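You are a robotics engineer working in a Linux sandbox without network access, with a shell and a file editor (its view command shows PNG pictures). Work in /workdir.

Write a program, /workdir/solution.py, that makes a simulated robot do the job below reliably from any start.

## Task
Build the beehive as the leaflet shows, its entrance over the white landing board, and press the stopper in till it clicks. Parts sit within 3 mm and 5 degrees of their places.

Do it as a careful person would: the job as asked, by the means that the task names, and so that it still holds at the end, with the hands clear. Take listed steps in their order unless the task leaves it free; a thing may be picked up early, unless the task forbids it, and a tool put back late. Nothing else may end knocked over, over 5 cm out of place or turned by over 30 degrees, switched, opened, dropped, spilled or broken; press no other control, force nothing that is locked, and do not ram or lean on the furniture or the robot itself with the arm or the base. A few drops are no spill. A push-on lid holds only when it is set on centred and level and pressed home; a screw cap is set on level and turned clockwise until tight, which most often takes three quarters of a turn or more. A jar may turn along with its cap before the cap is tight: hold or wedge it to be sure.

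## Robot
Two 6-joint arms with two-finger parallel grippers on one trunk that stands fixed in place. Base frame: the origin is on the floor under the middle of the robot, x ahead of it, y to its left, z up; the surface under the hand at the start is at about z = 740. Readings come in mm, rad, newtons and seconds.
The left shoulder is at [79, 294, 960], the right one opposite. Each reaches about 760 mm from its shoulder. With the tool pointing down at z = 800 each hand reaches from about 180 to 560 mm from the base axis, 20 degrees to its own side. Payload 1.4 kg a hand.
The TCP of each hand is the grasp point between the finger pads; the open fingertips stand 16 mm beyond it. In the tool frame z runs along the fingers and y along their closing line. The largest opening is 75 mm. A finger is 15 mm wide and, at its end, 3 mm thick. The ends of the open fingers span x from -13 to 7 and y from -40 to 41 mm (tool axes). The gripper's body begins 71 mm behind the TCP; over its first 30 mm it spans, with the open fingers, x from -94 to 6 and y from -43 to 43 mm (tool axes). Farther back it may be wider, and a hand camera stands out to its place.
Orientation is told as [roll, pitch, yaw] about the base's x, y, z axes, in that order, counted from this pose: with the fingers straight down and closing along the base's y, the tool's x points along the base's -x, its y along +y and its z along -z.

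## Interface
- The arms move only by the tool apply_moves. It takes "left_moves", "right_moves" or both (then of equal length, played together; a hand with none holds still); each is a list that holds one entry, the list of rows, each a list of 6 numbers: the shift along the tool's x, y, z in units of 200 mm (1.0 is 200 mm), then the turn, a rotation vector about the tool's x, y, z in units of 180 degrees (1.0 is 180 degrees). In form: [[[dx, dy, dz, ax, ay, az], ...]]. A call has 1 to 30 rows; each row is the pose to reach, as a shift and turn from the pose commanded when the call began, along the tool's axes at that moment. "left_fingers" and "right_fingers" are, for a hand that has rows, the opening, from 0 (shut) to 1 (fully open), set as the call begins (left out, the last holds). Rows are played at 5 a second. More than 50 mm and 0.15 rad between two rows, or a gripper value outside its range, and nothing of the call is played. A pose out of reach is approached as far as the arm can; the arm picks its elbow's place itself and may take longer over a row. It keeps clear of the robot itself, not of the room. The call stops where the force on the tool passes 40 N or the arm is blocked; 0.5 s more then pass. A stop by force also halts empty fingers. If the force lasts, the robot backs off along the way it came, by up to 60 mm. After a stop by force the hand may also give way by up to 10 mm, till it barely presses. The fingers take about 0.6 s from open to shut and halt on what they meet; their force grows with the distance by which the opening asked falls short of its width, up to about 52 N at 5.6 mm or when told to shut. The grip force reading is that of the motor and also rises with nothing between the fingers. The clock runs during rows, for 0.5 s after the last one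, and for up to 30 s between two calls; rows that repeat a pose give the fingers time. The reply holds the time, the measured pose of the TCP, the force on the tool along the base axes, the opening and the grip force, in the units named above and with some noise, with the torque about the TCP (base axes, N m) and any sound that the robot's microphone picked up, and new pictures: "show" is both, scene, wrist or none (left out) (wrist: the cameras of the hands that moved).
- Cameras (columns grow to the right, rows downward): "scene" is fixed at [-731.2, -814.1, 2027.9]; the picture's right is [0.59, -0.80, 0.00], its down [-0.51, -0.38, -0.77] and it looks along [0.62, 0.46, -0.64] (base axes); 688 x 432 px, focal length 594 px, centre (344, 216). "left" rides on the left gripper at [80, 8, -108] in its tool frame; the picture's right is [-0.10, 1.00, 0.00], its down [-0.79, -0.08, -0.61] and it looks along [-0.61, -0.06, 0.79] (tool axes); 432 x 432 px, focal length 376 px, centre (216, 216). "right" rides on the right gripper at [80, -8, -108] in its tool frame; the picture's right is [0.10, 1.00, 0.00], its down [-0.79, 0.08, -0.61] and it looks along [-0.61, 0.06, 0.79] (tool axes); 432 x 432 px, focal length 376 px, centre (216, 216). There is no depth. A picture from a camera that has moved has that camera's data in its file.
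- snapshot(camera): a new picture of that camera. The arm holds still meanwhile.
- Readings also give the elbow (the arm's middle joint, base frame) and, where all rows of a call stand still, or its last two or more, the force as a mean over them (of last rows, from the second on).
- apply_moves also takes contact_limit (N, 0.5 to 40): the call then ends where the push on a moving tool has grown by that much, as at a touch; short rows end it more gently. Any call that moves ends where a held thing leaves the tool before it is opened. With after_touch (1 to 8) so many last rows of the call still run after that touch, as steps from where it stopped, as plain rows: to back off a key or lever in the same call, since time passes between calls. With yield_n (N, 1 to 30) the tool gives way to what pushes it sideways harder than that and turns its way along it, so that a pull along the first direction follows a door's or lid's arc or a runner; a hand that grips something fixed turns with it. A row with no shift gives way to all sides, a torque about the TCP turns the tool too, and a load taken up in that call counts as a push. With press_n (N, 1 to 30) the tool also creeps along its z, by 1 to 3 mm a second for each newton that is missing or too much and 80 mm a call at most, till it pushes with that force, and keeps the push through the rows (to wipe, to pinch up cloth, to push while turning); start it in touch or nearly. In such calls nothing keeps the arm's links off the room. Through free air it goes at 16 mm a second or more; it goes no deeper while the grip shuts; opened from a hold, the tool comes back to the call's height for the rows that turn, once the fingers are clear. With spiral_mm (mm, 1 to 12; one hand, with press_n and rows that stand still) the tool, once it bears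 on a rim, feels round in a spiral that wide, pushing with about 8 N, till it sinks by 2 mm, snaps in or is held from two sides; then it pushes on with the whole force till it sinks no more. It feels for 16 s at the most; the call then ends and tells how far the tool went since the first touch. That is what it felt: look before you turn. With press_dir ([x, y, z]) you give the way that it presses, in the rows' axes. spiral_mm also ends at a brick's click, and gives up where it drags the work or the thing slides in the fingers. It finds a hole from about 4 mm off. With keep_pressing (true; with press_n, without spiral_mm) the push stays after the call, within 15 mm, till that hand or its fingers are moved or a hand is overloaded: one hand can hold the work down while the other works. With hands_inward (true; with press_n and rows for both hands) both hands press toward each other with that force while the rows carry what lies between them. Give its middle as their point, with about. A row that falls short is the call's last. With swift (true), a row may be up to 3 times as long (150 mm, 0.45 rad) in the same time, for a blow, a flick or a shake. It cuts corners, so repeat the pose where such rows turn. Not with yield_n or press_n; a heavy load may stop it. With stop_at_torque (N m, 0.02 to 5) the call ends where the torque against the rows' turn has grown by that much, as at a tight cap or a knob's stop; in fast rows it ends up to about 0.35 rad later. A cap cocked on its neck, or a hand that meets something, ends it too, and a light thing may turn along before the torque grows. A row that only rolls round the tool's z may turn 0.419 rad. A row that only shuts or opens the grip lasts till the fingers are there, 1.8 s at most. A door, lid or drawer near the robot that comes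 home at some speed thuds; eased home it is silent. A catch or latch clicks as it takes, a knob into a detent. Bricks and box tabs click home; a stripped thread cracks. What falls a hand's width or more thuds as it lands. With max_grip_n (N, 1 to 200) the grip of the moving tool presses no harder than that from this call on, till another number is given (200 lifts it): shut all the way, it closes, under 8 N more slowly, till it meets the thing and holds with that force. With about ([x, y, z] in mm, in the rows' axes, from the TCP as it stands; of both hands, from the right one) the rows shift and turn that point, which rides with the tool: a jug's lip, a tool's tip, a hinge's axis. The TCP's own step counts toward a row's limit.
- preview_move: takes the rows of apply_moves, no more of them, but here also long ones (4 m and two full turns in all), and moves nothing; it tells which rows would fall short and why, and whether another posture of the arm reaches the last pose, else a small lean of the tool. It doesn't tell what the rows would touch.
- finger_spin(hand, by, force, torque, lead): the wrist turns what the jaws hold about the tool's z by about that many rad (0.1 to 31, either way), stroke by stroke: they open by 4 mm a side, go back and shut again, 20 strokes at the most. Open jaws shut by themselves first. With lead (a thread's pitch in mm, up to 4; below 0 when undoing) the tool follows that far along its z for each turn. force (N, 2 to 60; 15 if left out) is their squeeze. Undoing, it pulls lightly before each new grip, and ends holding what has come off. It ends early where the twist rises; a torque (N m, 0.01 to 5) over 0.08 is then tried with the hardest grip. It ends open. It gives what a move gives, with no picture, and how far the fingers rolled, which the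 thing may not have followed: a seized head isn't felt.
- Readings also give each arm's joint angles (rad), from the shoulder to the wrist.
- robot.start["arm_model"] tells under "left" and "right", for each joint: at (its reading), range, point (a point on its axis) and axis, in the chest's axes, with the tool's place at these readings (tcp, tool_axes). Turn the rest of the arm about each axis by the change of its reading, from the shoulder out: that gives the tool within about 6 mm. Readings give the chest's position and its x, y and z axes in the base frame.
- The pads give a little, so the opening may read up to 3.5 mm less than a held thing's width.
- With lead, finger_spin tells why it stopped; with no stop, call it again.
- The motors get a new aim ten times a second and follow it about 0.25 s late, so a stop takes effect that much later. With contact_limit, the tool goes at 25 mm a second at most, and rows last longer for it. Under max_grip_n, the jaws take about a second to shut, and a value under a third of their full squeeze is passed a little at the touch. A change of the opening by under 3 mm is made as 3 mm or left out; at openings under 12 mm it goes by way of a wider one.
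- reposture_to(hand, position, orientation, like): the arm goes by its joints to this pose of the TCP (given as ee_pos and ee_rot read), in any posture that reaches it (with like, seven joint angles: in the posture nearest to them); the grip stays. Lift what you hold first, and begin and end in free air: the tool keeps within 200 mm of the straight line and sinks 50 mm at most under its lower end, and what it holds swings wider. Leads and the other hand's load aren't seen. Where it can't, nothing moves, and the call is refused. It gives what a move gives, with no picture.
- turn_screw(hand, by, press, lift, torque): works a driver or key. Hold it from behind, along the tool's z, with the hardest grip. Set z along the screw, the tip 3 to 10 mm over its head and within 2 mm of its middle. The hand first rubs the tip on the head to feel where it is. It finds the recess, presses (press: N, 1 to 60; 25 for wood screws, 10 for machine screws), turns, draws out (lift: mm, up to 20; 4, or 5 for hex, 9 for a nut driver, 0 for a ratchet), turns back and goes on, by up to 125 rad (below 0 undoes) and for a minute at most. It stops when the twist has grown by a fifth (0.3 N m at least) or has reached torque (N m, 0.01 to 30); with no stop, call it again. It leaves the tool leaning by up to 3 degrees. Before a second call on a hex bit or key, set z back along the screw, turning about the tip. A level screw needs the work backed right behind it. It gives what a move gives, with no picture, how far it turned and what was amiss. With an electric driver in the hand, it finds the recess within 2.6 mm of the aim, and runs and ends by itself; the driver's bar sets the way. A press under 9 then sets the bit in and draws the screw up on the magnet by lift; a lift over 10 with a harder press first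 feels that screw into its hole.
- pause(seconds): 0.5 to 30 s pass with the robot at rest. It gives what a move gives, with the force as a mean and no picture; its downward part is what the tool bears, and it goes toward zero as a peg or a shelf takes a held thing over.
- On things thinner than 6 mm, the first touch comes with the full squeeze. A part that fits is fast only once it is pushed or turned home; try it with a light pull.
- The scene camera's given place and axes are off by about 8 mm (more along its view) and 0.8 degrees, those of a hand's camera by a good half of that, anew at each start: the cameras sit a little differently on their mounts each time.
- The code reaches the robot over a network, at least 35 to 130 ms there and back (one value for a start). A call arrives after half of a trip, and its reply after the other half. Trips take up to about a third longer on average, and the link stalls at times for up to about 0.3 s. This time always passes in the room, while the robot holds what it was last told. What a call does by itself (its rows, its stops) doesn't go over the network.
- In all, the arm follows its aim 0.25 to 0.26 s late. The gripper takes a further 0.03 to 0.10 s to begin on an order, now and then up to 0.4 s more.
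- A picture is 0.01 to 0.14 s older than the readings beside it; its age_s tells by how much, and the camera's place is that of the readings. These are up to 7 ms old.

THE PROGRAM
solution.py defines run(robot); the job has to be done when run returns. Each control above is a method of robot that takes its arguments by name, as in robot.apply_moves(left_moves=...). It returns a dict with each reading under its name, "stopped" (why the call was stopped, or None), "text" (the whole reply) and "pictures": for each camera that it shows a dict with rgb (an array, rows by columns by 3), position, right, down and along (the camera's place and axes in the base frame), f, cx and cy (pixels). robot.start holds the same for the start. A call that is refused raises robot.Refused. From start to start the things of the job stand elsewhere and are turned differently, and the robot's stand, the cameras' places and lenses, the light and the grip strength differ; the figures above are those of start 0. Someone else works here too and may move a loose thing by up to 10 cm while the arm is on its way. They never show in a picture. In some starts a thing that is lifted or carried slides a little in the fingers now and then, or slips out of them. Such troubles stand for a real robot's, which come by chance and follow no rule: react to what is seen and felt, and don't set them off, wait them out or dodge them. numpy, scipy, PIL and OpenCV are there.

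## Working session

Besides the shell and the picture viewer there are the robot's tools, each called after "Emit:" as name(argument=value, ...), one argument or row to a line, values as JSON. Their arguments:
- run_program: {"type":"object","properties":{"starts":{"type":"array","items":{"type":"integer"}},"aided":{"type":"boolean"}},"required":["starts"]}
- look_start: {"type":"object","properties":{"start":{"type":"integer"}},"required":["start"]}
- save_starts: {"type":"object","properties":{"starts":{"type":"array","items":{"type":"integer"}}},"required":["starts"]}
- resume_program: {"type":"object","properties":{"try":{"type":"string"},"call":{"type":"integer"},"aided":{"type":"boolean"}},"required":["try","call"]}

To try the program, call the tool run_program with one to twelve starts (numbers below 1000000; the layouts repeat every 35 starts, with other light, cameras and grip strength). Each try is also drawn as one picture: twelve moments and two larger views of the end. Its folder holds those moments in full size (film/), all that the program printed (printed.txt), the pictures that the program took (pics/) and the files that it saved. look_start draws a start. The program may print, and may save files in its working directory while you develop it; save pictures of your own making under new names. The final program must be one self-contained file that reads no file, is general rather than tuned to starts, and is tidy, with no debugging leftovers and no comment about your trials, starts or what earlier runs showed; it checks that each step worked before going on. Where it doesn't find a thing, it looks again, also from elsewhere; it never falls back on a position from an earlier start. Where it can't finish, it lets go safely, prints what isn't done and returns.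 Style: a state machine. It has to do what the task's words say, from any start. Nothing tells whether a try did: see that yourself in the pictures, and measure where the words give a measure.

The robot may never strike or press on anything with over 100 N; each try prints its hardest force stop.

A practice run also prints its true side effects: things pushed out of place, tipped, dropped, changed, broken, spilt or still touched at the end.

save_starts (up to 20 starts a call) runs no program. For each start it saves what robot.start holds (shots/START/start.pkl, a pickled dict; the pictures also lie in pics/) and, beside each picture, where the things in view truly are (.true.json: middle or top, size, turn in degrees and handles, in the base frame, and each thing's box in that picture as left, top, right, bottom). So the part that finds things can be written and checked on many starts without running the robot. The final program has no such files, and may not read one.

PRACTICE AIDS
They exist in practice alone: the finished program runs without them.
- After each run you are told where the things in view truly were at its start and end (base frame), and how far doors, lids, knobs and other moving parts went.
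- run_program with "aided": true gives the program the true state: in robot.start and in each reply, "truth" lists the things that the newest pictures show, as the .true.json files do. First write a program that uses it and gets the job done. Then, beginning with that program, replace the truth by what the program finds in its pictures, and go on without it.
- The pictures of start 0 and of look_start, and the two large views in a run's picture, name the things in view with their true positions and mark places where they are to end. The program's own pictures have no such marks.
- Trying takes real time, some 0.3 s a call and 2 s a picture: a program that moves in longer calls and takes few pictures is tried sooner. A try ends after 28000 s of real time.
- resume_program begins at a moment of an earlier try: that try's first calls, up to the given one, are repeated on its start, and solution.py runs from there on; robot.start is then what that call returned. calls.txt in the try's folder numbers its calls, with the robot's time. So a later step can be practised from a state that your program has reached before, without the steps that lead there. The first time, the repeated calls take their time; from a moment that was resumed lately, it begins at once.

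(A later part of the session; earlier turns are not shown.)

```bash
cd /workdir; cat dev/src/b_models.py; cat dev/src/c_belief.py
```

```text
# ---------------------------------------------------------------- shapes

AXES = np.eye(3)


class Shape:
    """The solids of a thing and points along its edges, in its own frame."""

    def __init__(self):
        self.boxes, self.rods, self.hulls, self.trim = np.zeros((0, 2, 3)), [], [], []
        self.points, self.tangents, self.edges = np.zeros((0, 3)), np.zeros((0, 3)), np.zeros(0, int)

    def edge(self, points, tangents):
        self.edges = np.r_[self.edges, np.full(len(points), len(self.points))]
        self.tangents = np.vstack([self.tangents, np.broadcast_to(tangents, points.shape)])
        self.points = np.vstack([self.points, points])
        return self

    def wires(self, low, high):
        for a, b in itertools.combinations(cuboid(low, high), 2):
            if np.count_nonzero(b - a) == 1:
                count = int(1.9 * norm(b - a) ** 0.5) - 2
                self.edge(np.linspace(a, b, max(count, 1) + 2)[1:-1], unit(b - a))
        return self

    def ring(self, centre, radius, axis=Z):
        angle = np.linspace(0, 2 * np.pi, 4 * int(3 + radius / 3), endpoint=False)[:, None]
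        u, v = AXES[(axis + 1) % 3], AXES[(axis + 2) % 3]
        points = centre + radius * (np.cos(angle) * u + np.sin(angle) * v)
        for arc in np.split(np.c_[points, np.cos(angle) * v - np.sin(angle) * u], 4):
            self.edge(arc[:, :3], arc[:, 3:])
        return self

    def solid(self, low, high, painted=True):
        self.boxes = np.vstack([self.boxes, [[low, high]]])
        (self.hulls if painted else self.trim).append(cuboid(low, high))
        return self

    def box(self, low, high, painted=True):
        return self.solid(low, high, painted).wires(low, high)

    def rod(self, foot, radius, length, axis=Z, painted=True):
        foot = np.array(foot, float)
        self.rods.append((foot, radius, length, axis))
        rim = Shape().ring(foot, radius, axis).points
        (self.hulls if painted else self.trim).append(np.vstack([rim, rim + length * AXES[axis]]))
        return self

    def bounds(self):
        return np.array([self.points.min(0), self.points.max(0)])

    def middle(self, pose=np.eye(4)):
        return carry(pose, self.bounds()).mean(0)

    def radius(self):
        return norm(self.points, axis=1).max()

    def solids(self):
        return self.hulls + self.trim

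    def outline(self, eye):
        """Edge points, their directions and edge numbers, with the flanks of round solids."""
        points, tangents, edges = [self.points], [self.tangents], [self.edges]
        for foot, radius, length, axis in self.rods:
            toward = (eye - foot) * (1 - AXES[axis])
            cosine = min(radius / (norm(toward) + 1e-9), 1)
            along = np.linspace(0, length, int(length / 4) + 4)[1:-1, None] * AXES[axis]
            for side in (-1, 1):
                out = cosine * unit(toward) + side * np.sqrt(1 - cosine ** 2) * np.cross(AXES[axis], unit(toward))
                edges.append(np.full(len(along), sum(map(len, points))))
                points.append(foot + radius * out + along)
                tangents.append(np.tile(AXES[axis], (len(along), 1)))
        return np.vstack(points), np.vstack(tangents), np.concatenate(edges)

    def hides(self, eye, points, inset):
        """Which points the solids, shrunk by an inset, hide from the eye."""
        rays = points - eye + 1e-7
        near, far = ((self.boxes[:, k, None] + sign * inset - eye) / rays for k, sign in ((0, 1), (1, -1)))
        spans = list(zip(np.minimum(near, far).max(2), np.maximum(near, far).min(2)))
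        for foot, radius, length, axis in self.rods:
            start, flat = (eye - foot) * (1 - AXES[axis]), rays * (1 - AXES[axis])
            a, b = (flat ** 2).sum(1), flat @ start
            root = np.sqrt(np.maximum(b * b - a * (start @ start - (radius - inset) ** 2), 0))
            ends = (foot[axis] + np.array([[inset], [length - inset]]) - eye[axis]) / rays[:, axis]
            spans.append((np.maximum((-b - root) / a, ends.min(0)), np.minimum((root - b) / a, ends.max(0))))
        return np.any([(enter < leave) & (enter < 1) & (leave > 0) for enter, leave in spans], axis=0)

    def distance(self, points):
        """From points to the nearest solid; below zero inside one."""
        gaps = [np.maximum(low - points, points - high) for low, high in self.boxes]
        for foot, radius, length, axis in self.rods:
            along = (points - foot)[:, axis]
            gaps.append(np.c_[norm((points - foot) * (1 - AXES[axis]), axis=1) - radius,
                              np.maximum(-along, along - length)])
        return np.min([norm(np.maximum(gap, 0), axis=1) + np.minimum(gap.max(1), 0) for gap in gaps], axis=0)


def pegged(shape, height):
    for corner in (-60, 60):
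        shape.rod((corner, corner, height), 4, 8, painted=False)
    return shape


def hive_box(height):
    outer, inner, foot, top = 69.85, 50.15, 0.3, height - 0.35
    shape = Shape()
    for half in (outer, inner):
        shape.wires((-half, -half, foot), (half, half, top))
    for near, far in ((-outer, -inner), (inner, outer)):
        shape.solid((near, -outer, foot), (far, outer, top)).solid((-outer, near, foot), (outer, far, top))
    return pegged(shape, top)


def peg_spots(height):
    return [np.array([(c, c, height + 3), (c * 0.7, c, height), (c, c * 0.7, height)]) for c in (-60, 60)]


def hole_spots(y):
    return [np.array([(0, y, 25), (-14, y, 33), (14, y, 33)])]


# ---------------------------------------------------------------- the kit

@dataclass(eq=False)
class Kind:
    """A kind of thing. Its frame has z up from its underside and the hive's front toward -y."""
    name: str
    colour: str
    shape: Shape
    turns: int = 1          # equal positions in one turn about z; 0 if it is round
    spots: tuple = ()       # marks that tell its quarter turns apart: a point and two beside it
    holds: tuple = ()       # where to take it: the fingertips' place, their bearing, its width, a penalty
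    depth: float = 0.0      # how far it travels into its seat
    entry: tuple = (0, 0, -1)
    mass: float = 0.01      # kg
    back: tuple = None      # where a fingertip can push it home
    core: tuple = None      # the middle of a part that topples easily
    rests: tuple = (0,)     # the turns about x, in degrees, in which it can lie
    leans: tuple = ()       # turns from which it falls into one of these

    def stance(self, degrees, axis=0.0):
        """Its pose on the level of the origin, with its middle over it, when tipped about a level axis."""
        pose = turn(Z, axis) @ turn(X, rad(degrees)) @ turn(Z, -axis) @ shift(-self.shape.middle())
        return lift(self.shape.points[:, Z].min() - carry(pose, self.shape.points)[:, Z].min()) @ pose


def both_ways(place, bearing, width, penalty=0.0):
    return [(place, bearing, width, penalty), (place, bearing + np.pi, width, penalty)]


FLOOR = Kind("hive floor", "dark",
             pegged(Shape().box((-83.8, -83.8, 0.3), (83.8, 83.8, 27.7)), 27.7)
             .box((-30.1, -114.3, 16), (30.1, -83.8, 25.8), False),
             spots=peg_spots(28) + [np.array([(0, -102, 25), (-55, -108, 25), (55, -108, 25)])])
NEST = Kind("yellow nest box", "yellow",
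            hive_box(50).box((-50.15, -49.9, 34.2), (-43.2, 49.9, 41.2), False)
            .box((43.2, -49.9, 34.2), (50.15, 49.9, 41.2), False)
            .ring((0, -69.85, 24.5), 7.5, Y).ring((0, -50.15, 24.5), 7.5, Y),
            spots=peg_spots(50) + hole_spots(-70) + hole_spots(-50), depth=9, mass=0.29,
            holds=both_ways((0, 60, 24), 0, 20) + both_ways((0, -60, 24), 0, 20, 0.3))
BROOD = Kind("green brood box", "green", hive_box(50), turns=2, spots=peg_spots(50), depth=9, mass=0.29,
             holds=both_ways((0, 60, 24), 0, 20) + both_ways((60, 0, 24), np.pi / 2, 20))
HONEY = Kind("blue honey box", "blue",
             hive_box(36).box((-50.15, -37.9, 0.4), (50.15, 37.9, 5.3), False)
             .rod((-24, 0, 5.3), 18.8, 6.5, painted=False).ring((-24, 0, 11.8), 18.8).ring((-24, 0, 11.8), 14.85)
             .rod((24, 0, 5.3), 18.8, 6.5, painted=False).ring((24, 0, 11.8), 18.8).ring((24, 0, 11.8), 14.85),
             turns=2, spots=peg_spots(36), depth=9, mass=0.23,
             holds=both_ways((0, 60, 10), 0, 20) + both_ways((60, 0, 15), np.pi / 2, 20, 0.3))
ROOF = Kind("red hive roof", "red",
            Shape().box((-75.8, -75.8, 0.4), (75.8, 75.8, 17.9)).ring((0, 0, 17.8), 8.3)
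            .box((-54.85, -59.5, 17.9), (-37.5, 59.5, 35.5)).box((37.5, -59.5, 17.9), (54.85, 59.5, 35.5)),
            turns=2, depth=9, mass=0.27,
            holds=both_ways((46, 0, 20), np.pi / 2, 18))
DIVIDER = Kind("brood divider", "pale",
               Shape().box((-48.7, -48.7, 0.3), (48.7, 48.7, 6)).box((-6.75, -31.4, 6), (6.75, 31.4, 23.7))
               .ring((-26, 0, 6), 13.9).ring((26, 0, 6), 13.9),
               turns=2, depth=8, mass=0.04,
               holds=[((0, 0, 8.5), np.pi / 2, 14, 0), ((0, 0, 8.5), 0, 63, 2.5)])
SPOUT = Kind("entrance spout", "brown",
             Shape().box((-12.8, -19.7, 0.4), (12.8, -0.3, 25.5)).ring((0, -19.7, 13), 4, Y)
             .rod((0, -0.3, 13), 6.9, 17.9, Y).ring((0, 17.6, 13), 6.8, Y),
             depth=18, entry=(0, 1, 0), back=(0, -20, 17), core=(0, -10, 13), rests=(0, 90), leans=(12, 25),
             holds=(both_ways((0, -11, 5), np.pi / 2, 26) + [((0, -16, 10), np.pi / 2, 26, 0.4)]
                    + both_ways((0, -1, 4), 0, 38, 1.5)))
CUP = Kind("feeder cup", "orange",
           Shape().rod((0, 0, 0.3), 13.95, 26.4).ring((0, 0, 0.3), 13.9).ring((0, 0, 26.7), 14).ring((0, 0, 26.7), 11),
           turns=0, depth=6.5, core=(0, 0, 13.5), rests=(0, 90, 180), leans=(12, 25, 105, 120),
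           holds=[((0, 0, 9.5), 0, 28, 0)])
STOPPER = Kind("vent stopper", "pale",
               Shape().rod((0, 0, 11.1), 13, 14.8).rod((0, 0, 0.1), 7.6, 11)
               .ring((0, 0, 25.9), 12.9).ring((0, 0, 11.1), 12.9).ring((0, 0, 0.1), 6.8),
               turns=0, depth=11, back=(0, 0, 26), core=(0, 0, 18.5), rests=(0, 60, 90, 180),
               leans=(8, 15, 105, 120),
               holds=[((0, 0, 13.5), 0, 26, 0)])
HOLDER = Kind("stopper holder", "dark", Shape().box((-24, -24, 0), (24, 24, 16)).ring((0, 0, 16), 9.2), turns=4)
JAR = Kind("honey jar", "orange",
           Shape().rod((0, 0, 4), 29.5, 86).ring((0, 0, 4), 28).ring((0, 0, 80), 30).ring((0, 0, 90), 30), turns=0)
LEAFLET = Kind("leaflet", "white", Shape().box((-210, 0, 0), (210, 20, 297)))
LEAFLET_LEAN = rad(27)

# The leaflet's order: each part, the part that takes it, and its seat in that part's frame.
ASSEMBLY = ((NEST, FLOOR, (0, 0, 28)), (SPOUT, NEST, (0, -70, 11.7)), (DIVIDER, NEST, (0, 0, 41.5)),
            (BROOD, NEST, (0, 0, 50)), (HONEY, BROOD, (0, 0, 50)), (CUP, HONEY, (-24, 0, 5.4)),
            (CUP, HONEY, (24, 0, 5.4)), (ROOF, HONEY, (0, 0, 36)), (STOPPER, ROOF, (0, 0, 7)))

# The robot's own base plate, trunk and shoulders.
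TRUNK = (Shape().box((-50, -440, 770), (163, 440, 859)).box((-60, -60, 770), (60, 60, 1500))
         .rod((70, 300, 845), 56, 185).rod((70, -300, 845), 56, 185))

# Cuts through a finger: height along the tool, front, back, thickness.
FINGER = ((16, -5, 7, 2), (-10, -27, 7, 6.3), (-32, -50, 7, 15.5), (-52, -92, 7, 23), (-61, -94, 7, 23))
CAMERA_CORNERS = ((87, -96), (101, -114), (72, -137), (58, -119))
PAD = np.array([-1.0, 0.0, 8.0])
SHUT_TIP = np.array([1.0, 0.0, 16.0])
FINGERTIP = np.array([5.0, 2.2, 14.4])


def finger_solids(opening, side):
    cuts = [np.array([(x, side * (opening / 2 + y), z) for x in (front, back) for y in (0, thick)])
            for z, front, back, thick in FINGER]
    return [np.vstack(pair) for pair in zip(cuts, cuts[1:])]


def hand_solids(opening):
    """Convex pieces of the gripper in the tool frame: fingers, then carriers and rail."""
    half = max(opening / 2 + 23, 36)
    return (finger_solids(opening, -1) + finger_solids(opening, 1)
            + [cuboid((-94, -half, -71), (7, half, -61)), cuboid((-94, -43, -101), (7, 43, -71))])


# Balls round the gripper's motor, the camera and its stick: centre in the tool frame, radius.
HAND_BALLS = np.array([(-44, 0, -112, 36), (-44, 0, -145, 36), (80, 0, -116, 18), (45, 0, -128, 17), (10, 0, -130, 20)])


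def arm_spheres(frames):
    """Centres and radii of balls that cover an arm from its shoulder to the back of its hand."""
    places = [frame[..., None, :3, 3] for frame in frames]
    balls = [(places[1] + np.linspace(0, 1, 6)[:, None] * (places[2] - places[1]), 48),
             (carry(frames[2], np.linspace((55, 0, 60), LINKS[2], 5)), 42), (places[4], 42)]
    return (np.concatenate([centres for centres, _ in balls] + [carry(frames[6], HAND_BALLS[:, :3])], -2),
            np.concatenate([np.full(centres.shape[-2], radius) for centres, radius in balls] + [HAND_BALLS[:, 3]]))


def hand_points(opening):
    """Points over the gripper in the tool frame, with the room to keep round each."""
    cuts, points = np.array(FINGER[::-1], float), []
    for z in (16, 10, 3, -4, -12, -21, -32, -46, -61):
        front, back, thick = (np.interp(z, cuts[:, 0], cuts[:, k]) for k in (1, 2, 3))
        points += [(x, side * (opening / 2 + y), z, 1 + max(-z, 0) / 12)
                   for x in np.linspace(front, back, 2 + int((back - front) / 20))
                   for y in (0, thick) for side in (-1, 1)]
    half = max(opening / 2 + 23, 43)
    points += [(x, y, z, 7) for x in np.linspace(-94, 7, 5) for y in np.linspace(-half, half, 5) for z in (-71, -98)]
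    points += [(x, y, z, 4) for x, z in CAMERA_CORNERS for y in (-20, 0, 20)]
    return np.array(points)
# ---------------------------------------------------------------- estimation

WORLD = None


class Belief:
    """A Kalman filter over bodies that hang on one another and on the arms."""

    def __init__(self):
        self.cov = np.zeros((0, 0))
        self.members = []

    def enrol(self, member, spread):
        first = len(self.cov)
        self.cov = block_diag(self.cov, np.diag(np.square(spread)))
        self.members.append(member)
        return slice(first, len(self.cov))

    def relative(self, frame, body):
        """How errors of the state show in a body's pose as seen from another."""
        twists = np.zeros((6, len(self.cov)))
        for member, sign in ((body, 1), (frame, -1)):
            while member is not None:
                twists[:, member.slot] += sign * member.twists()
                member = member.parent
        return adjoint(inv(body.pose)) @ twists

    def doubt(self, frame, body):
        slope = self.relative(frame, body)
        return slope @ self.cov @ slope.T

    def absorb(self, frame, body, seen, info, pull):
        """Take in a body's pose as seen from a frame, with the normal equations of its fit."""
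        total = np.zeros(len(self.cov))
        for _ in range(3):
            slope = self.relative(frame, body)
            gap = as_step(inv(body.pose) @ (seen if frame is WORLD else frame.pose @ seen))
            gain = self.cov @ slope.T @ inv(np.eye(6) + info @ slope @ self.cov @ slope.T)
            step = gain @ (info @ (gap + slope @ total) + pull) - total
            for member in self.members:
                member.nudge(step[member.slot])
            total += step
        self.cov -= gain @ info @ slope @ self.cov
        self.cov = (self.cov + self.cov.T) / 2

    def rehang(self, body, parent):
        """Let a body ride on another parent, keeping what is known of it."""
        change = np.eye(len(self.cov))
        change[body.slot] = self.relative(parent, body)
        self.cov = change @ self.cov @ change.T
        body.local = body.pose if parent is None else inv(parent.pose) @ body.pose
        body.parent = parent

    def reframe(self, body, offset):
        """Move a body's frame by an exact offset."""
        change = np.eye(len(self.cov))
        change[body.slot, body.slot] = adjoint(inv(offset))
        self.cov = change @ self.cov @ change.T
        body.local = body.local @ offset

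    def loosen(self, body, spread, frame=None):
        """Add doubt to a body's pose: of steps of a frame fixed to it, or else along the base's axes."""
        slope = adjoint(inv(body.pose) @ (shift(body.pose[:3, 3]) if frame is None else frame))
        self.cov[body.slot, body.slot] += slope @ np.diag(np.square(spread)) @ slope.T

    def restart(self, body, pose, spread):
        """Forget what was known of a body and put it at a pose."""
        self.cov[body.slot] = self.cov[:, body.slot] = 0
        body.parent, body.local = WORLD, pose
        self.loosen(body, spread)

    def fade(self, states, kept, spread):
        """Let some states partly forget their value."""
        self.cov[states] *= kept
        self.cov[:, states] *= kept
        self.cov[states, states] += (1 - kept ** 2) * np.diag(np.square(spread))


class Body:
    """A rigid thing whose pose is estimated relative to a parent."""

    def __init__(self, belief, parent, local, spread):
        self.parent, self.local = parent, local
        self.slot = belief.enrol(self, spread)

    @property
    def pose(self):
        return self.local if self.parent is None else self.parent.pose @ self.local

    def twists(self):
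        return adjoint(self.pose)

    def nudge(self, step):
        self.local = self.local @ as_pose(step)
```

```bash
cd /workdir; cat dev/src/e_vision.py; cat dev/harness.py; cat dev/t_tmp.py; cat dev/env.py
```

```text
# ---------------------------------------------------------------- vision

# Colours against the table's: middle and spread of the logarithms of red / green,
# green / blue and brightness.
COLOURS = {
    "yellow": ((0.08, 0.65, 0.1), (0.2, 0.3, 0.9)),
    "green": ((-0.62, 0.17, -0.5), (0.28, 0.25, 1.2)),
    "blue": ((-0.55, -0.72, -0.4), (0.3, 0.3, 1.2)),
    "red": ((0.87, -0.13, -0.3), (0.28, 0.22, 1.0)),
    "orange": ((0.4, 0.66, -0.4), (0.22, 0.34, 0.9)),
    "brown": ((0.3, 0.05, -0.7), (0.15, 0.2, 0.8)),
    "dark": ((0.15, -0.08, -1.1), (0.13, 0.19, 0.8)),
    "pale": ((0.11, 0.14, -0.1), (0.095, 0.11, 0.55)),
    "white": ((-0.18, -0.32, 0.2), (0.16, 0.17, 0.45)),
}


def log_colour(rgb):
    red, green, blue = np.moveaxis(np.log(rgb + 8.0), -1, 0)
    return np.stack([red - green, green - blue, np.maximum(np.maximum(red, green), blue)], -1)


def contrast(change):
    """The size of relative changes in red, green and blue; those of hue count double."""
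    grey = change.mean(-1, keepdims=True)
    return np.sqrt(grey[..., 0] ** 2 + 4 * ((change - grey) ** 2).sum(-1))


def as_grain(along):
    """The grain that edges of these directions leave in a picture."""
    return np.c_[along[:, Y] ** 2 - along[:, X] ** 2, -2 * along[:, X] * along[:, Y]]


@dataclass
class Sighting:
    """A shape fitted to a picture: its pose before the camera, and the fit's normal equations."""
    pose: np.ndarray
    quality: float = 0.0
    count: int = 0
    info: np.ndarray = None
    pull: np.ndarray = None


class Picture:
    """A hand camera's picture, and the fitting of shapes to it. Poses are in the camera's frame."""

    def __init__(self, shot):
        self.rgb = cv2.GaussianBlur(shot["rgb"].astype(np.float32), (0, 0), 0.7)
        self.focal, self.centre = shot["f"], np.array([shot["cx"], shot["cy"]]) - 0.5
        self.size = np.array(self.rgb.shape[1::-1])
        self.blocked = np.zeros(self.rgb.shape[:2], bool)
        self.tint = log_colour(cv2.GaussianBlur(self.rgb, (0, 0), 0.8))

    def grain(self):
        """The direction of the edge at each pixel, as the cosine and sine of twice its angle."""
        dx, dy = (cv2.Sobel(np.log(self.rgb + 12), -1, k, 1 - k) / 4 for k in (1, 0))
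        field = np.stack([contrast(dx) ** 2 - contrast(dy) ** 2,
                          (contrast(dx + dy) ** 2 - contrast(dx - dy) ** 2) / 2], -1)
        field /= norm(field, axis=-1, keepdims=True) + 0.1 ** 2
        return cv2.GaussianBlur(field * ~self.blocked[..., None], (0, 0), 1.5)

    def paint(self, colour, table):
        """How well each pixel agrees with a colour, from 0 to 1."""
        middle, spread = COLOURS[colour]
        tint = self.tint - table
        if colour == "pale":
            bare = np.float32((norm(tint[..., :2], axis=-1) < 0.15) & ~self.blocked)[..., None]
            near = cv2.blur(np.dstack([tint * bare, bare]), (121, 121))
            tint = cv2.GaussianBlur(np.float32(tint - near[..., :3] / (near[..., 3:] + 0.1)), (0, 0), 2)
        return np.float32(np.exp(-0.7 * (((tint - middle) / spread) ** 2).sum(-1) ** 2))

    def stands_out(self, spot, pose):
        """Evidence, for or against, that the first of three points differs from the other two."""
        pixels = self.project(carry(pose, spot))
        centre, *beside = np.log(self.sample(self.rgb, pixels[None])[0] + 12)
        size = abs(np.linalg.det(pixels[1:] - pixels[0])) / 2
        return np.clip(contrast(centre - beside).min() - 0.27, -0.2, 0.2) * 5 * np.clip(size / 120 - 0.2, 0, 1)

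    def project(self, points):
        return points[..., :2] / np.maximum(points[..., 2:], 1) * self.focal + self.centre

    def rays(self, pixels):
        return np.concatenate([(pixels - self.centre) / self.focal, np.ones(pixels.shape[:-1] + (1,))], -1)

    def sample(self, image, pixels):
        return cv2.remap(image, pixels.astype(np.float32), None, cv2.INTER_LINEAR, borderMode=cv2.BORDER_REPLICATE)

    def silhouette(self, solids, pose, corner=(0, 0), size=None):
        """How much of each pixel convex solids cover."""
        cover = np.zeros(tuple(self.size if size is None else size)[::-1], np.uint8)
        for solid in solids:
            points = carry(pose, solid)
            if points[:, Z].min() > 5:
                pixels = np.clip(self.project(points) - corner, -4000, 4000)
                cv2.fillConvexPoly(cover, cv2.convexHull(np.int32(pixels * 16)), 255, cv2.LINE_8, 4)
        return cover.astype(np.float32) / 255

    def block(self, solids, pose, border):
        disc = cv2.getStructuringElement(cv2.MORPH_ELLIPSE, (2 * border + 1,) * 2)
        self.blocked |= cv2.dilate(self.silhouette(solids, pose), disc) > 0

    def shows(self, points, others):
        """Which points lie in the picture with nothing known in front of them."""
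        pixels = self.project(points)
        shown = (points[:, Z] > 15) & (pixels > 3).all(1) & (pixels < self.size - 4).all(1)
        shown[shown] = ~self.blocked[tuple(np.int32(pixels[shown] + 0.5).T[::-1])]
        for shape, pose in others:
            if shown.any():
                back = inv(pose)
                shown[shown] = ~shape.hides(back[:3, 3], carry(back, points[shown]), -0.4)
        return shown

    def outline(self, shape, pose, others=None):
        """A shape's edge points that face the camera; with others, only those in plain view."""
        eye = inv(pose)[:3, 3]
        points, tangents, edges = shape.outline(eye)
        keep = ~shape.hides(eye, points, 0.25)
        if others is not None:
            keep[keep] = self.shows(carry(pose, points[keep]), others)
        points, pixels = points[keep], self.project(carry(pose, points[keep]))
        along = unit(self.project(carry(pose, points + 0.1 * tangents[keep])) - pixels)
        return points, pixels, along, edges[keep]

    def find_edges(self, pixels, along, blur):
        """For each expected edge point, the likeliest edge across from it and how strong that is."""
        across = along[:, ::-1] * [-1, 1]
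        offsets = np.arange(-np.ceil(2.5 * blur) - 1.5, np.ceil(2.5 * blur) + 1.6, 0.5)
        scan = pixels[:, None] + offsets[:, None] * across[:, None]
        profile = np.mean([self.sample(self.rgb, scan + k * along[:, None]) for k in (-1.5, 0, 1.5)], axis=0) + 12
        rise, level, offsets = profile[:, 4:] - profile[:, :-4], (profile[:, 4:] + profile[:, :-4]) / 2, offsets[2:-2]
        strength = contrast(rise / level)
        inner, rows = strength[:, 1:-1], np.arange(len(pixels))
        merit = ((inner >= strength[:, :-2]) & (inner > strength[:, 2:])) * inner / (inner + 0.15)
        merit *= np.exp(-0.5 * (offsets[1:-1] / blur) ** 2)
        best = merit.argmax(1) + 1
        weight = np.clip((strength[rows, best] - 0.03) / 0.15, 0, 1) * (merit.max(1) > 0)
        hue = rise[rows, best] / level[rows, best]
        slope = (rise * ((4 * hue - 11 / 3 * hue.mean(1, keepdims=True)) / level[rows, best])[:, None]).sum(2)
        for _ in range(2):
            best = np.clip(best + np.argmax([slope[rows, best + k] for k in (-1, 0, 1)], 0) - 1, 1, len(offsets) - 2)
        a, b, c = (slope[rows, best + k] for k in (-1, 0, 1))
        offset = offsets[best] + 0.5 * np.clip(0.5 * (a - c) / np.minimum(a - 2 * b + c, -1e-9), -1, 1)
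        return pixels + offset[:, None] * across, across, weight

    def slopes(self, pose, points, across):
        """How points move across the picture as their pose changes."""
        seen = carry(pose, points)
        slope = np.c_[across, -(across * seen[:, :2]).sum(1) / seen[:, Z]] * self.focal / seen[:, Z:] @ pose[:3, :3]
        return np.c_[slope, np.cross(points, slope)]

    def fit(self, shape, pose, doubt, others=(), widest=8):
        """Draw a shape onto the picture's edges, starting from a pose with the given covariance."""
        start, prior = inv(pose), inv(doubt)
        for blur in [b for b in (8, 6, 4, 3, 2, 1.5, 1.2) if b <= widest]:
            points, pixels, along, edges = self.outline(shape, pose, others)
            if len(points) < 10:
                return Sighting(pose)
            found, across, strength = self.find_edges(pixels, along, blur)
            for _ in range(3):
                miss = ((found - self.project(carry(pose, points))) * across).sum(1)
                slope, noise = self.slopes(pose, points, across), max(blur / 2, 0.7)
                weight = strength / (1 + (miss / noise) ** 2) ** 2
                bias = 0.2 ** 2 + (0.25 * self.focal / carry(pose, points)[:, Z]) ** 2
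                weight /= 0.5 * noise ** 2 + bias * np.bincount(edges, weight)[edges]
                info, pull = slope.T @ (weight[:, None] * slope), slope.T @ (weight * miss)
                step = np.linalg.solve(info + prior, pull - prior @ as_step(start @ pose))
                pose = pose @ as_pose(step)
        quality = (strength * np.exp(-0.5 * miss ** 2 / (0.5 + 1.5 * bias))).mean()
        return Sighting(pose, quality, len(points), info, pull - info @ step)

    def match(self, shape, pose, reach, paint=None):
        """The shift in the picture that best lays a shape on like edges and on its paint."""
        _, pixels, along, _ = self.outline(shape, pose)
        inside = (pixels > -reach).all(1) & (pixels < self.size + reach).all(1)
        if inside.sum() < 10:
            return np.zeros(2), -1.0
        pixels, along = np.int32(np.round(pixels[inside])), along[inside]
        corner, size = pixels.min(0), np.ptp(pixels, axis=0) + 1
        stencil = np.zeros((size[1], size[0], 3), np.float32)
        stencil[tuple((pixels - corner).T[::-1])] = np.c_[as_grain(along), np.zeros(len(along))] / len(along)
        layers = np.dstack([self.grain, np.zeros_like(self.blocked) if paint is None else 2 * paint - 1])
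        layers = np.float32(layers * ~self.blocked[..., None])
        if paint is not None:
            cover = self.silhouette(shape.hulls, pose, corner, size)
            stencil[..., 2] = 0.5 * cover / (cover.sum() + 1)
        window = cv2.warpAffine(layers, np.c_[np.eye(2), reach - corner], tuple(map(int, size + 2 * reach)))
        _, score, _, best = cv2.minMaxLoc(cv2.matchTemplate(window, stencil, cv2.TM_CCORR))
        return np.array(best) - reach, score

    def rank(self, shape, pose, trials):
        """How well a shape lies on like edges in each of many poses near a given one."""
        points, _, along, _ = self.outline(shape, pose)
        grain = cv2.remap(self.grain, np.float32(self.project(carry(trials, points))), None, cv2.INTER_LINEAR)
        return (grain * as_grain(along)).sum((1, 2))

    def shifted(self, pose, point, doubt, change):
        """The likeliest pose in which a point lies so many pixels aside and, if given, so much deeper."""
        def seen(step):
            place = carry(pose @ as_pose(step), point[None])[0]
            return np.r_[self.project(place), place[Z]][:len(change)]

        step = np.zeros(6)
        wanted = seen(step) + change
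        for _ in range(2):
            slope = np.array([seen(step + 1e-4 * axis) - seen(step) for axis in np.eye(6)]).T / 1e-4
            step = doubt @ slope.T @ np.linalg.solve(slope @ doubt @ slope.T + 0.1 * np.eye(len(change)),
                                                     wanted - seen(step) + slope @ step)
        return pose @ as_pose(step)


def find_fingertips(pictures, count):
    """The tips of the dark fingers, from pictures with the same opening and differing backgrounds."""
    light = np.max([picture.rgb.max(2) for picture in pictures], axis=0)
    _, labels = cv2.connectedComponents(cv2.morphologyEx(np.uint8(light < 105), cv2.MORPH_OPEN, np.ones((3, 3))))
    hand = np.isin(labels, labels[-120:]) & (labels > 0)
    hand[-1] = True
    tips = []
    for columns in np.array_split(np.arange(hand.shape[1]), count):
        rows, at = np.nonzero(hand[:, columns])
        top = rows < rows.min() + 5
        tips.append([columns[at[top]].mean(), rows.min() - 0.5])
    return np.array(tips)




# ---------------------------------------------------------------- DEV HARNESS
import pickle as _pk, time as _tm, traceback as _tb, sys as _sys, os as _os, glob as _gl
_sys.path.insert(0, '/workdir/dev')
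import snap as _snap
np.set_printoptions(precision=1, suppress=True, linewidth=200)
D6 = np.array([1, 1, 1, 57.3, 57.3, 57.3])
KN = [k.name for k, _, _ in ASSEMBLY] + ["hive floor"]
class _Rec:
    def __init__(s, robot):
        s.r = robot; s.start = robot.start; s.Refused = robot.Refused; s.log = [('start', {}, robot.start)]; s.truth = {}; s._note(robot.start); s.snaps = {}; s.b = None
    def _note(s, r):
        got = {}
        for t in r.get('truth') or []: got.setdefault(t['name'], []).append(t)
        b = getattr(s, 'b', None) if 'b' in s.__dict__ else None
        for n, ts in got.items():
            s.__dict__.setdefault('ever', {}).setdefault(n, [])
            for t in ts:
                if b is not None and s.ever[n] and n in KN and min([norm(np.subtract(t['centre'], u)) for u in s.ever[n]] + [999]) > 4 and not any(a.load and a.load.kind.name == n for a in b.scene.arms) and not any(u.kind.name == n for u in b.scene.hive()[1:]) and not (b.leg and b.leg.base and b.part.kind.name == n and norm(b.leg.goal()[:2, 3] - t['centre'][:2]) < 8):
                    print('   ELSEWHERE call', len(s.log) - 1, n, t['centre'], t['yaw'], t['tilt'], 'was', s.ever[n][-1:])
                if not s.ever[n] or min(norm(np.subtract(t['centre'], u)) for u in s.ever[n]) > 1: s.ever[n].append(t['centre'])
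        s.truth.update(got); s.fresh = got; s.clock = r.get('clock')
    def __getattr__(s, n):
        def f(**k):
            try: r = getattr(s.r, n)(**k)
            except s.Refused as e:
                s.log.append((n, k, str(e))); print('   REFUSED', e); raise
            s.log.append((n, k, r)); s._note(r)
            t = [l for l in r['text'].split('\n') if ('of reach' in l or not l.startswith(('left', 'right', 'chest', 'clock'))) and l.strip()]
            t = [l.replace('hand out of reach, approached as far as the arm can', 'OOR').replace('the commanded pose is now the measured one', '')[:130] for l in t if not l.startswith('stops so far')]
            if t: print('   NOTE call', len(s.log) - 1, *t)
            return r
        return f
View.__getstate__ = lambda s: {k: (np.packbits(v) if k == 'blocked' else v) for k, v in s.__dict__.items() if k not in ('rgb', 'tint', 'grain')}
View.__setstate__ = lambda s, d: s.__dict__.update(d, blocked=np.unpackbits(d['blocked']).reshape(432, 432) > 0)
_observe = Scene.observe
def _obs(self, arm, *a, **k):
    if REC.b is not None: REC.snaps['look', len(REC.log) - 1] = _snap.dumps((REC.b, arm, a), globals(), REC.log)
    return _observe(self, arm, *a, **k)
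Scene.observe = _obs
def _resume(robot):
    if not robot.start['clock']: return None
    for d in open('/workdir/dev/resume.txt').read().split():
        d = '/workdir/runs/' + d; log = _pk.load(open(d + '/log.pkl', 'rb')); snaps = _pk.load(open(d + '/snaps.pkl', 'rb'))
        c = [(abs(log[i][2]['clock'] - robot.start['clock']) + sum(norm(np.subtract(log[i][2][s + '_ee_pos'], robot.start[s + '_ee_pos'])) for s in ('left', 'right')), i) for k, i in snaps if k == 'state']
        e, i = min(c)
        if e < 12:
            print('resumed', d, i, round(e, 1)); REC.log[:] = log[:i + 1]
            for n, k, r in REC.log: isinstance(r, dict) and REC._note(r)
            return _snap.loads(snaps['state', i], globals(), REC.log, REC)
    raise Exception('no snapshot')
def run(robot):
    global REC
    REC = _Rec(robot); out = _sys.stdout; _sys.stdout = open('out.txt', 'w', buffering=1); t = _tm.time()
    try:
        got = _resume(robot)
        if got: got[0].run(got[1])
        else: Builder(REC).run()
    except Exception: _tb.print_exc(file=_sys.stdout)
    print('real', round(_tm.time() - t), 'cpu', round(_tm.process_time()), 'sim', REC.clock, 'calls', len(REC.log), 'pics', sum(len(r.get('pictures') or {}) for n, k, r in REC.log if isinstance(r, dict)))
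    _sys.stdout = out; _pk.dump(REC.log, open('log.pkl', 'wb')); _pk.dump(REC.snaps, open('snaps.pkl', 'wb'))
    print(''.join(open('out.txt').readlines()[-2:])[-200:])

DEBUG = 1
def TRACE(b, state):
    REC.b = b; i = len(REC.log) - 1
    if ('state', i) not in REC.snaps: REC.snaps['state', i] = _snap.dumps((b, state), globals(), REC.log)
    print('%s #%d t=%.0f %s' % (state.name, i, REC.clock, b.part.kind.name if b.part and state.name == 'APPROACH' else ''))
    if len(REC.log) > 900: raise Exception('too long')
def TRUTH(b):
    try:
        ts = REC.fresh.get(b.part.kind.name); base = REC.truth[b.leg.base.kind.name][0]
        t = min(ts, key=lambda t: norm(np.subtract(t['centre'], b.part.pose[:3, 3])))
        def P(t): return shift(np.r_[t['centre'][:2], t['centre'][2] - t['size'][2] / 2]) @ turn(Z, rad(t['yaw'])) @ shift([0, {'hive floor': 15, 'entrance spout': 1}.get(t['name'], 0), 0])
        Pb = P(base); Pb = min((Pb @ turn(Z, k * np.pi) for k in (0, 1)), key=lambda p: norm(p[:3, :3] - b.leg.base.pose[:3, :3]))
        return '| true %s yaw %d tilt %s' % ((inv(b.leg.place) @ inv(Pb) @ P(t))[:3, 3].round(1), (t['yaw'] - base['yaw'] + 90) % 180 - 90, t.get('tilt'))
    except Exception as e: return ''
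_TRACE = TRACE
def TRACE(b, state):
    _TRACE(b, state)
    stop = open('/workdir/dev/stop.txt').read().split()
    if stop and state.name == stop[0] and len(REC.log) > int(stop[1]): raise SystemExit_()
class SystemExit_(Exception): pass

_carry = Builder.carry
def _carry2(self):
    want = open('/workdir/dev/inject.txt').read().split(); done = self.__dict__.setdefault('injected', set()); key = self.part.kind.name.split()[-1]
    if self.part.kind in (NEST, BROOD, HONEY): key = self.part.kind.colour
    rng = np.random.default_rng(int(abs(REC.start['left_ee_pos'][0] * 10 + REC.start['right_ee_pos'][1] * 1000)) + len(done))
    if key in want and key not in done:
        done.add(key); arm = self.leg.arm
        path = self.planner.path(arm, arm.solve(lift(30) @ self.tool_for(self.depth() + 8)), arm.opening)[0]
        self.retire(self.scene.other(arm))
        n = int(np.clip(rng.uniform(0, 11), 1, len(path) - 5))
        arm.follow(path[:n], 0.7); z = self.part.pose[:3, 3]
        arm.follow(path[n:n + 3], 0.7, opening=self.leg.width + 8); arm.set_fingers(0)
        print('INJECT drop', key, z)
        return State.LOST
    if 'move' + key in want and 'move' + key not in done and self.leg.base is not WORLD:
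        done.add('move' + key); a = rng.uniform(0, 6.28); d = rng.uniform(40, 95) * np.array([np.cos(a), np.sin(a), 0])
        f = self.scene.floor; f.local = shift(d) @ f.local @ turn(Z, rng.uniform(-0.1, 0.1))
        print('INJECT move', key, d)
    return _carry(self)
Builder.carry = _carry2

_check = Builder.check
def _check2(self):
    want = open('/workdir/dev/inject.txt').read().split(); done = self.__dict__.setdefault('injected', set())
    for key, state in (('square', State.SQUARE), ('press', State.PRESS)):
        if key in want and key not in done and self.part.kind is SPOUT:
            done.add(key); print('INJECT', key, self.misplacement(self.leg.goal()) * D6, TRUTH(self)); return state
    nxt = _check(self)
    if 'short' in want and self.part.kind is SPOUT and self.part.seated: raise SystemExit_()
    return nxt
Builder.check = _check2
_insert = Builder.insert
def _insert2(self):
    want = open('/workdir/dev/inject.txt').read().split(); done = self.__dict__.setdefault('injected', set())
    if 'half' in want and 'half' not in done and self.part.kind is SPOUT and self.leg.base is not WORLD:
        self.ease(SPOUT.depth - 3, 1.5)
        if self.shortfall() < 15:
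            done.add('half')
            if self.shortfall() > 7: self.ease(7, 0.5)
            print('INJECT half', self.misplacement(self.leg.goal()) * D6, TRUTH(self)); return State.RELEASE
    return _insert(self)
Builder.insert = _insert2
from env import *
import env
run='037_start60'
for i in (81,82,83,84,86,87,88,89):
    try: b,arm,a=snapshot(run,'look',i)
    except KeyError: continue
    p=b.part; nest=b.scene.things[1]; seat=nest.pose@shift(ASSEMBLY[1][2])
    b.belief.restart(p,shift([*SPOUT.shape.middle(seat)[:2],768]),ON_TABLE); p.known=False;p.fallen=True
    env.DEBUG=0
    v=b.scene.observe(arm,*a); print(i,v.verdicts[p].name,as_step(inv(seat)@p.pose)*D6)
import sys,glob,os;sys.path.insert(0,'/workdir/dev')
for _f in sorted(glob.glob('/workdir/dev/src/*.py')): exec(compile(open(_f).read(),_f,'exec'))
from logs import *
import json
np.set_printoptions(precision=2,suppress=True,linewidth=170)
KINDS={k.name:k for k in(FLOOR,NEST,BROOD,HONEY,ROOF,DIVIDER,SPOUT,CUP,STOPPER,HOLDER,JAR)};KINDS['sealed honey jar']=JAR
def truepose(t):
    off={'hive floor':15,'entrance spout':0.5}.get(t['name'],0)
    return shift(np.r_[t['centre'][:2],t['foot_top_z'][0]])@turn(Z,rad(t['yaw']))@shift([0,off,0])
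def draw(pic,items,z=2,mask=True):
    im=np.clip(pic.rgb,0,255).astype(np.uint8)
    if mask: im[pic.blocked]=im[pic.blocked]//2+np.uint8([60,0,60])
    im=cv2.resize(im,None,fx=z,fy=z,interpolation=cv2.INTER_CUBIC)
    for k,(sh,X_) in enumerate(items):
        for u in pic.outline(sh,X_,[o for j,o in enumerate(items) if j!=k])[1]: cv2.circle(im,tuple(((u+0.5)*z*16-8).round().astype(int)),int(8*z),(0,255,255),-1,cv2.LINE_AA,4)
    return im
import snap,functools
View.__setstate__ = lambda s, d: s.__dict__.update(d, blocked=np.unpackbits(d['blocked']).reshape(432, 432) > 0)
D6=np.array([1,1,1,57.3,57.3,57.3])
@functools.lru_cache(3)
def rundata(run): return load(run),pickle.load(open(f'/workdir/runs/{run}/snaps.pkl','rb'))
def snapshot(run,kind,i):
    L,S=rundata(run);return snap.loads(S[kind,i],globals(),L)
```

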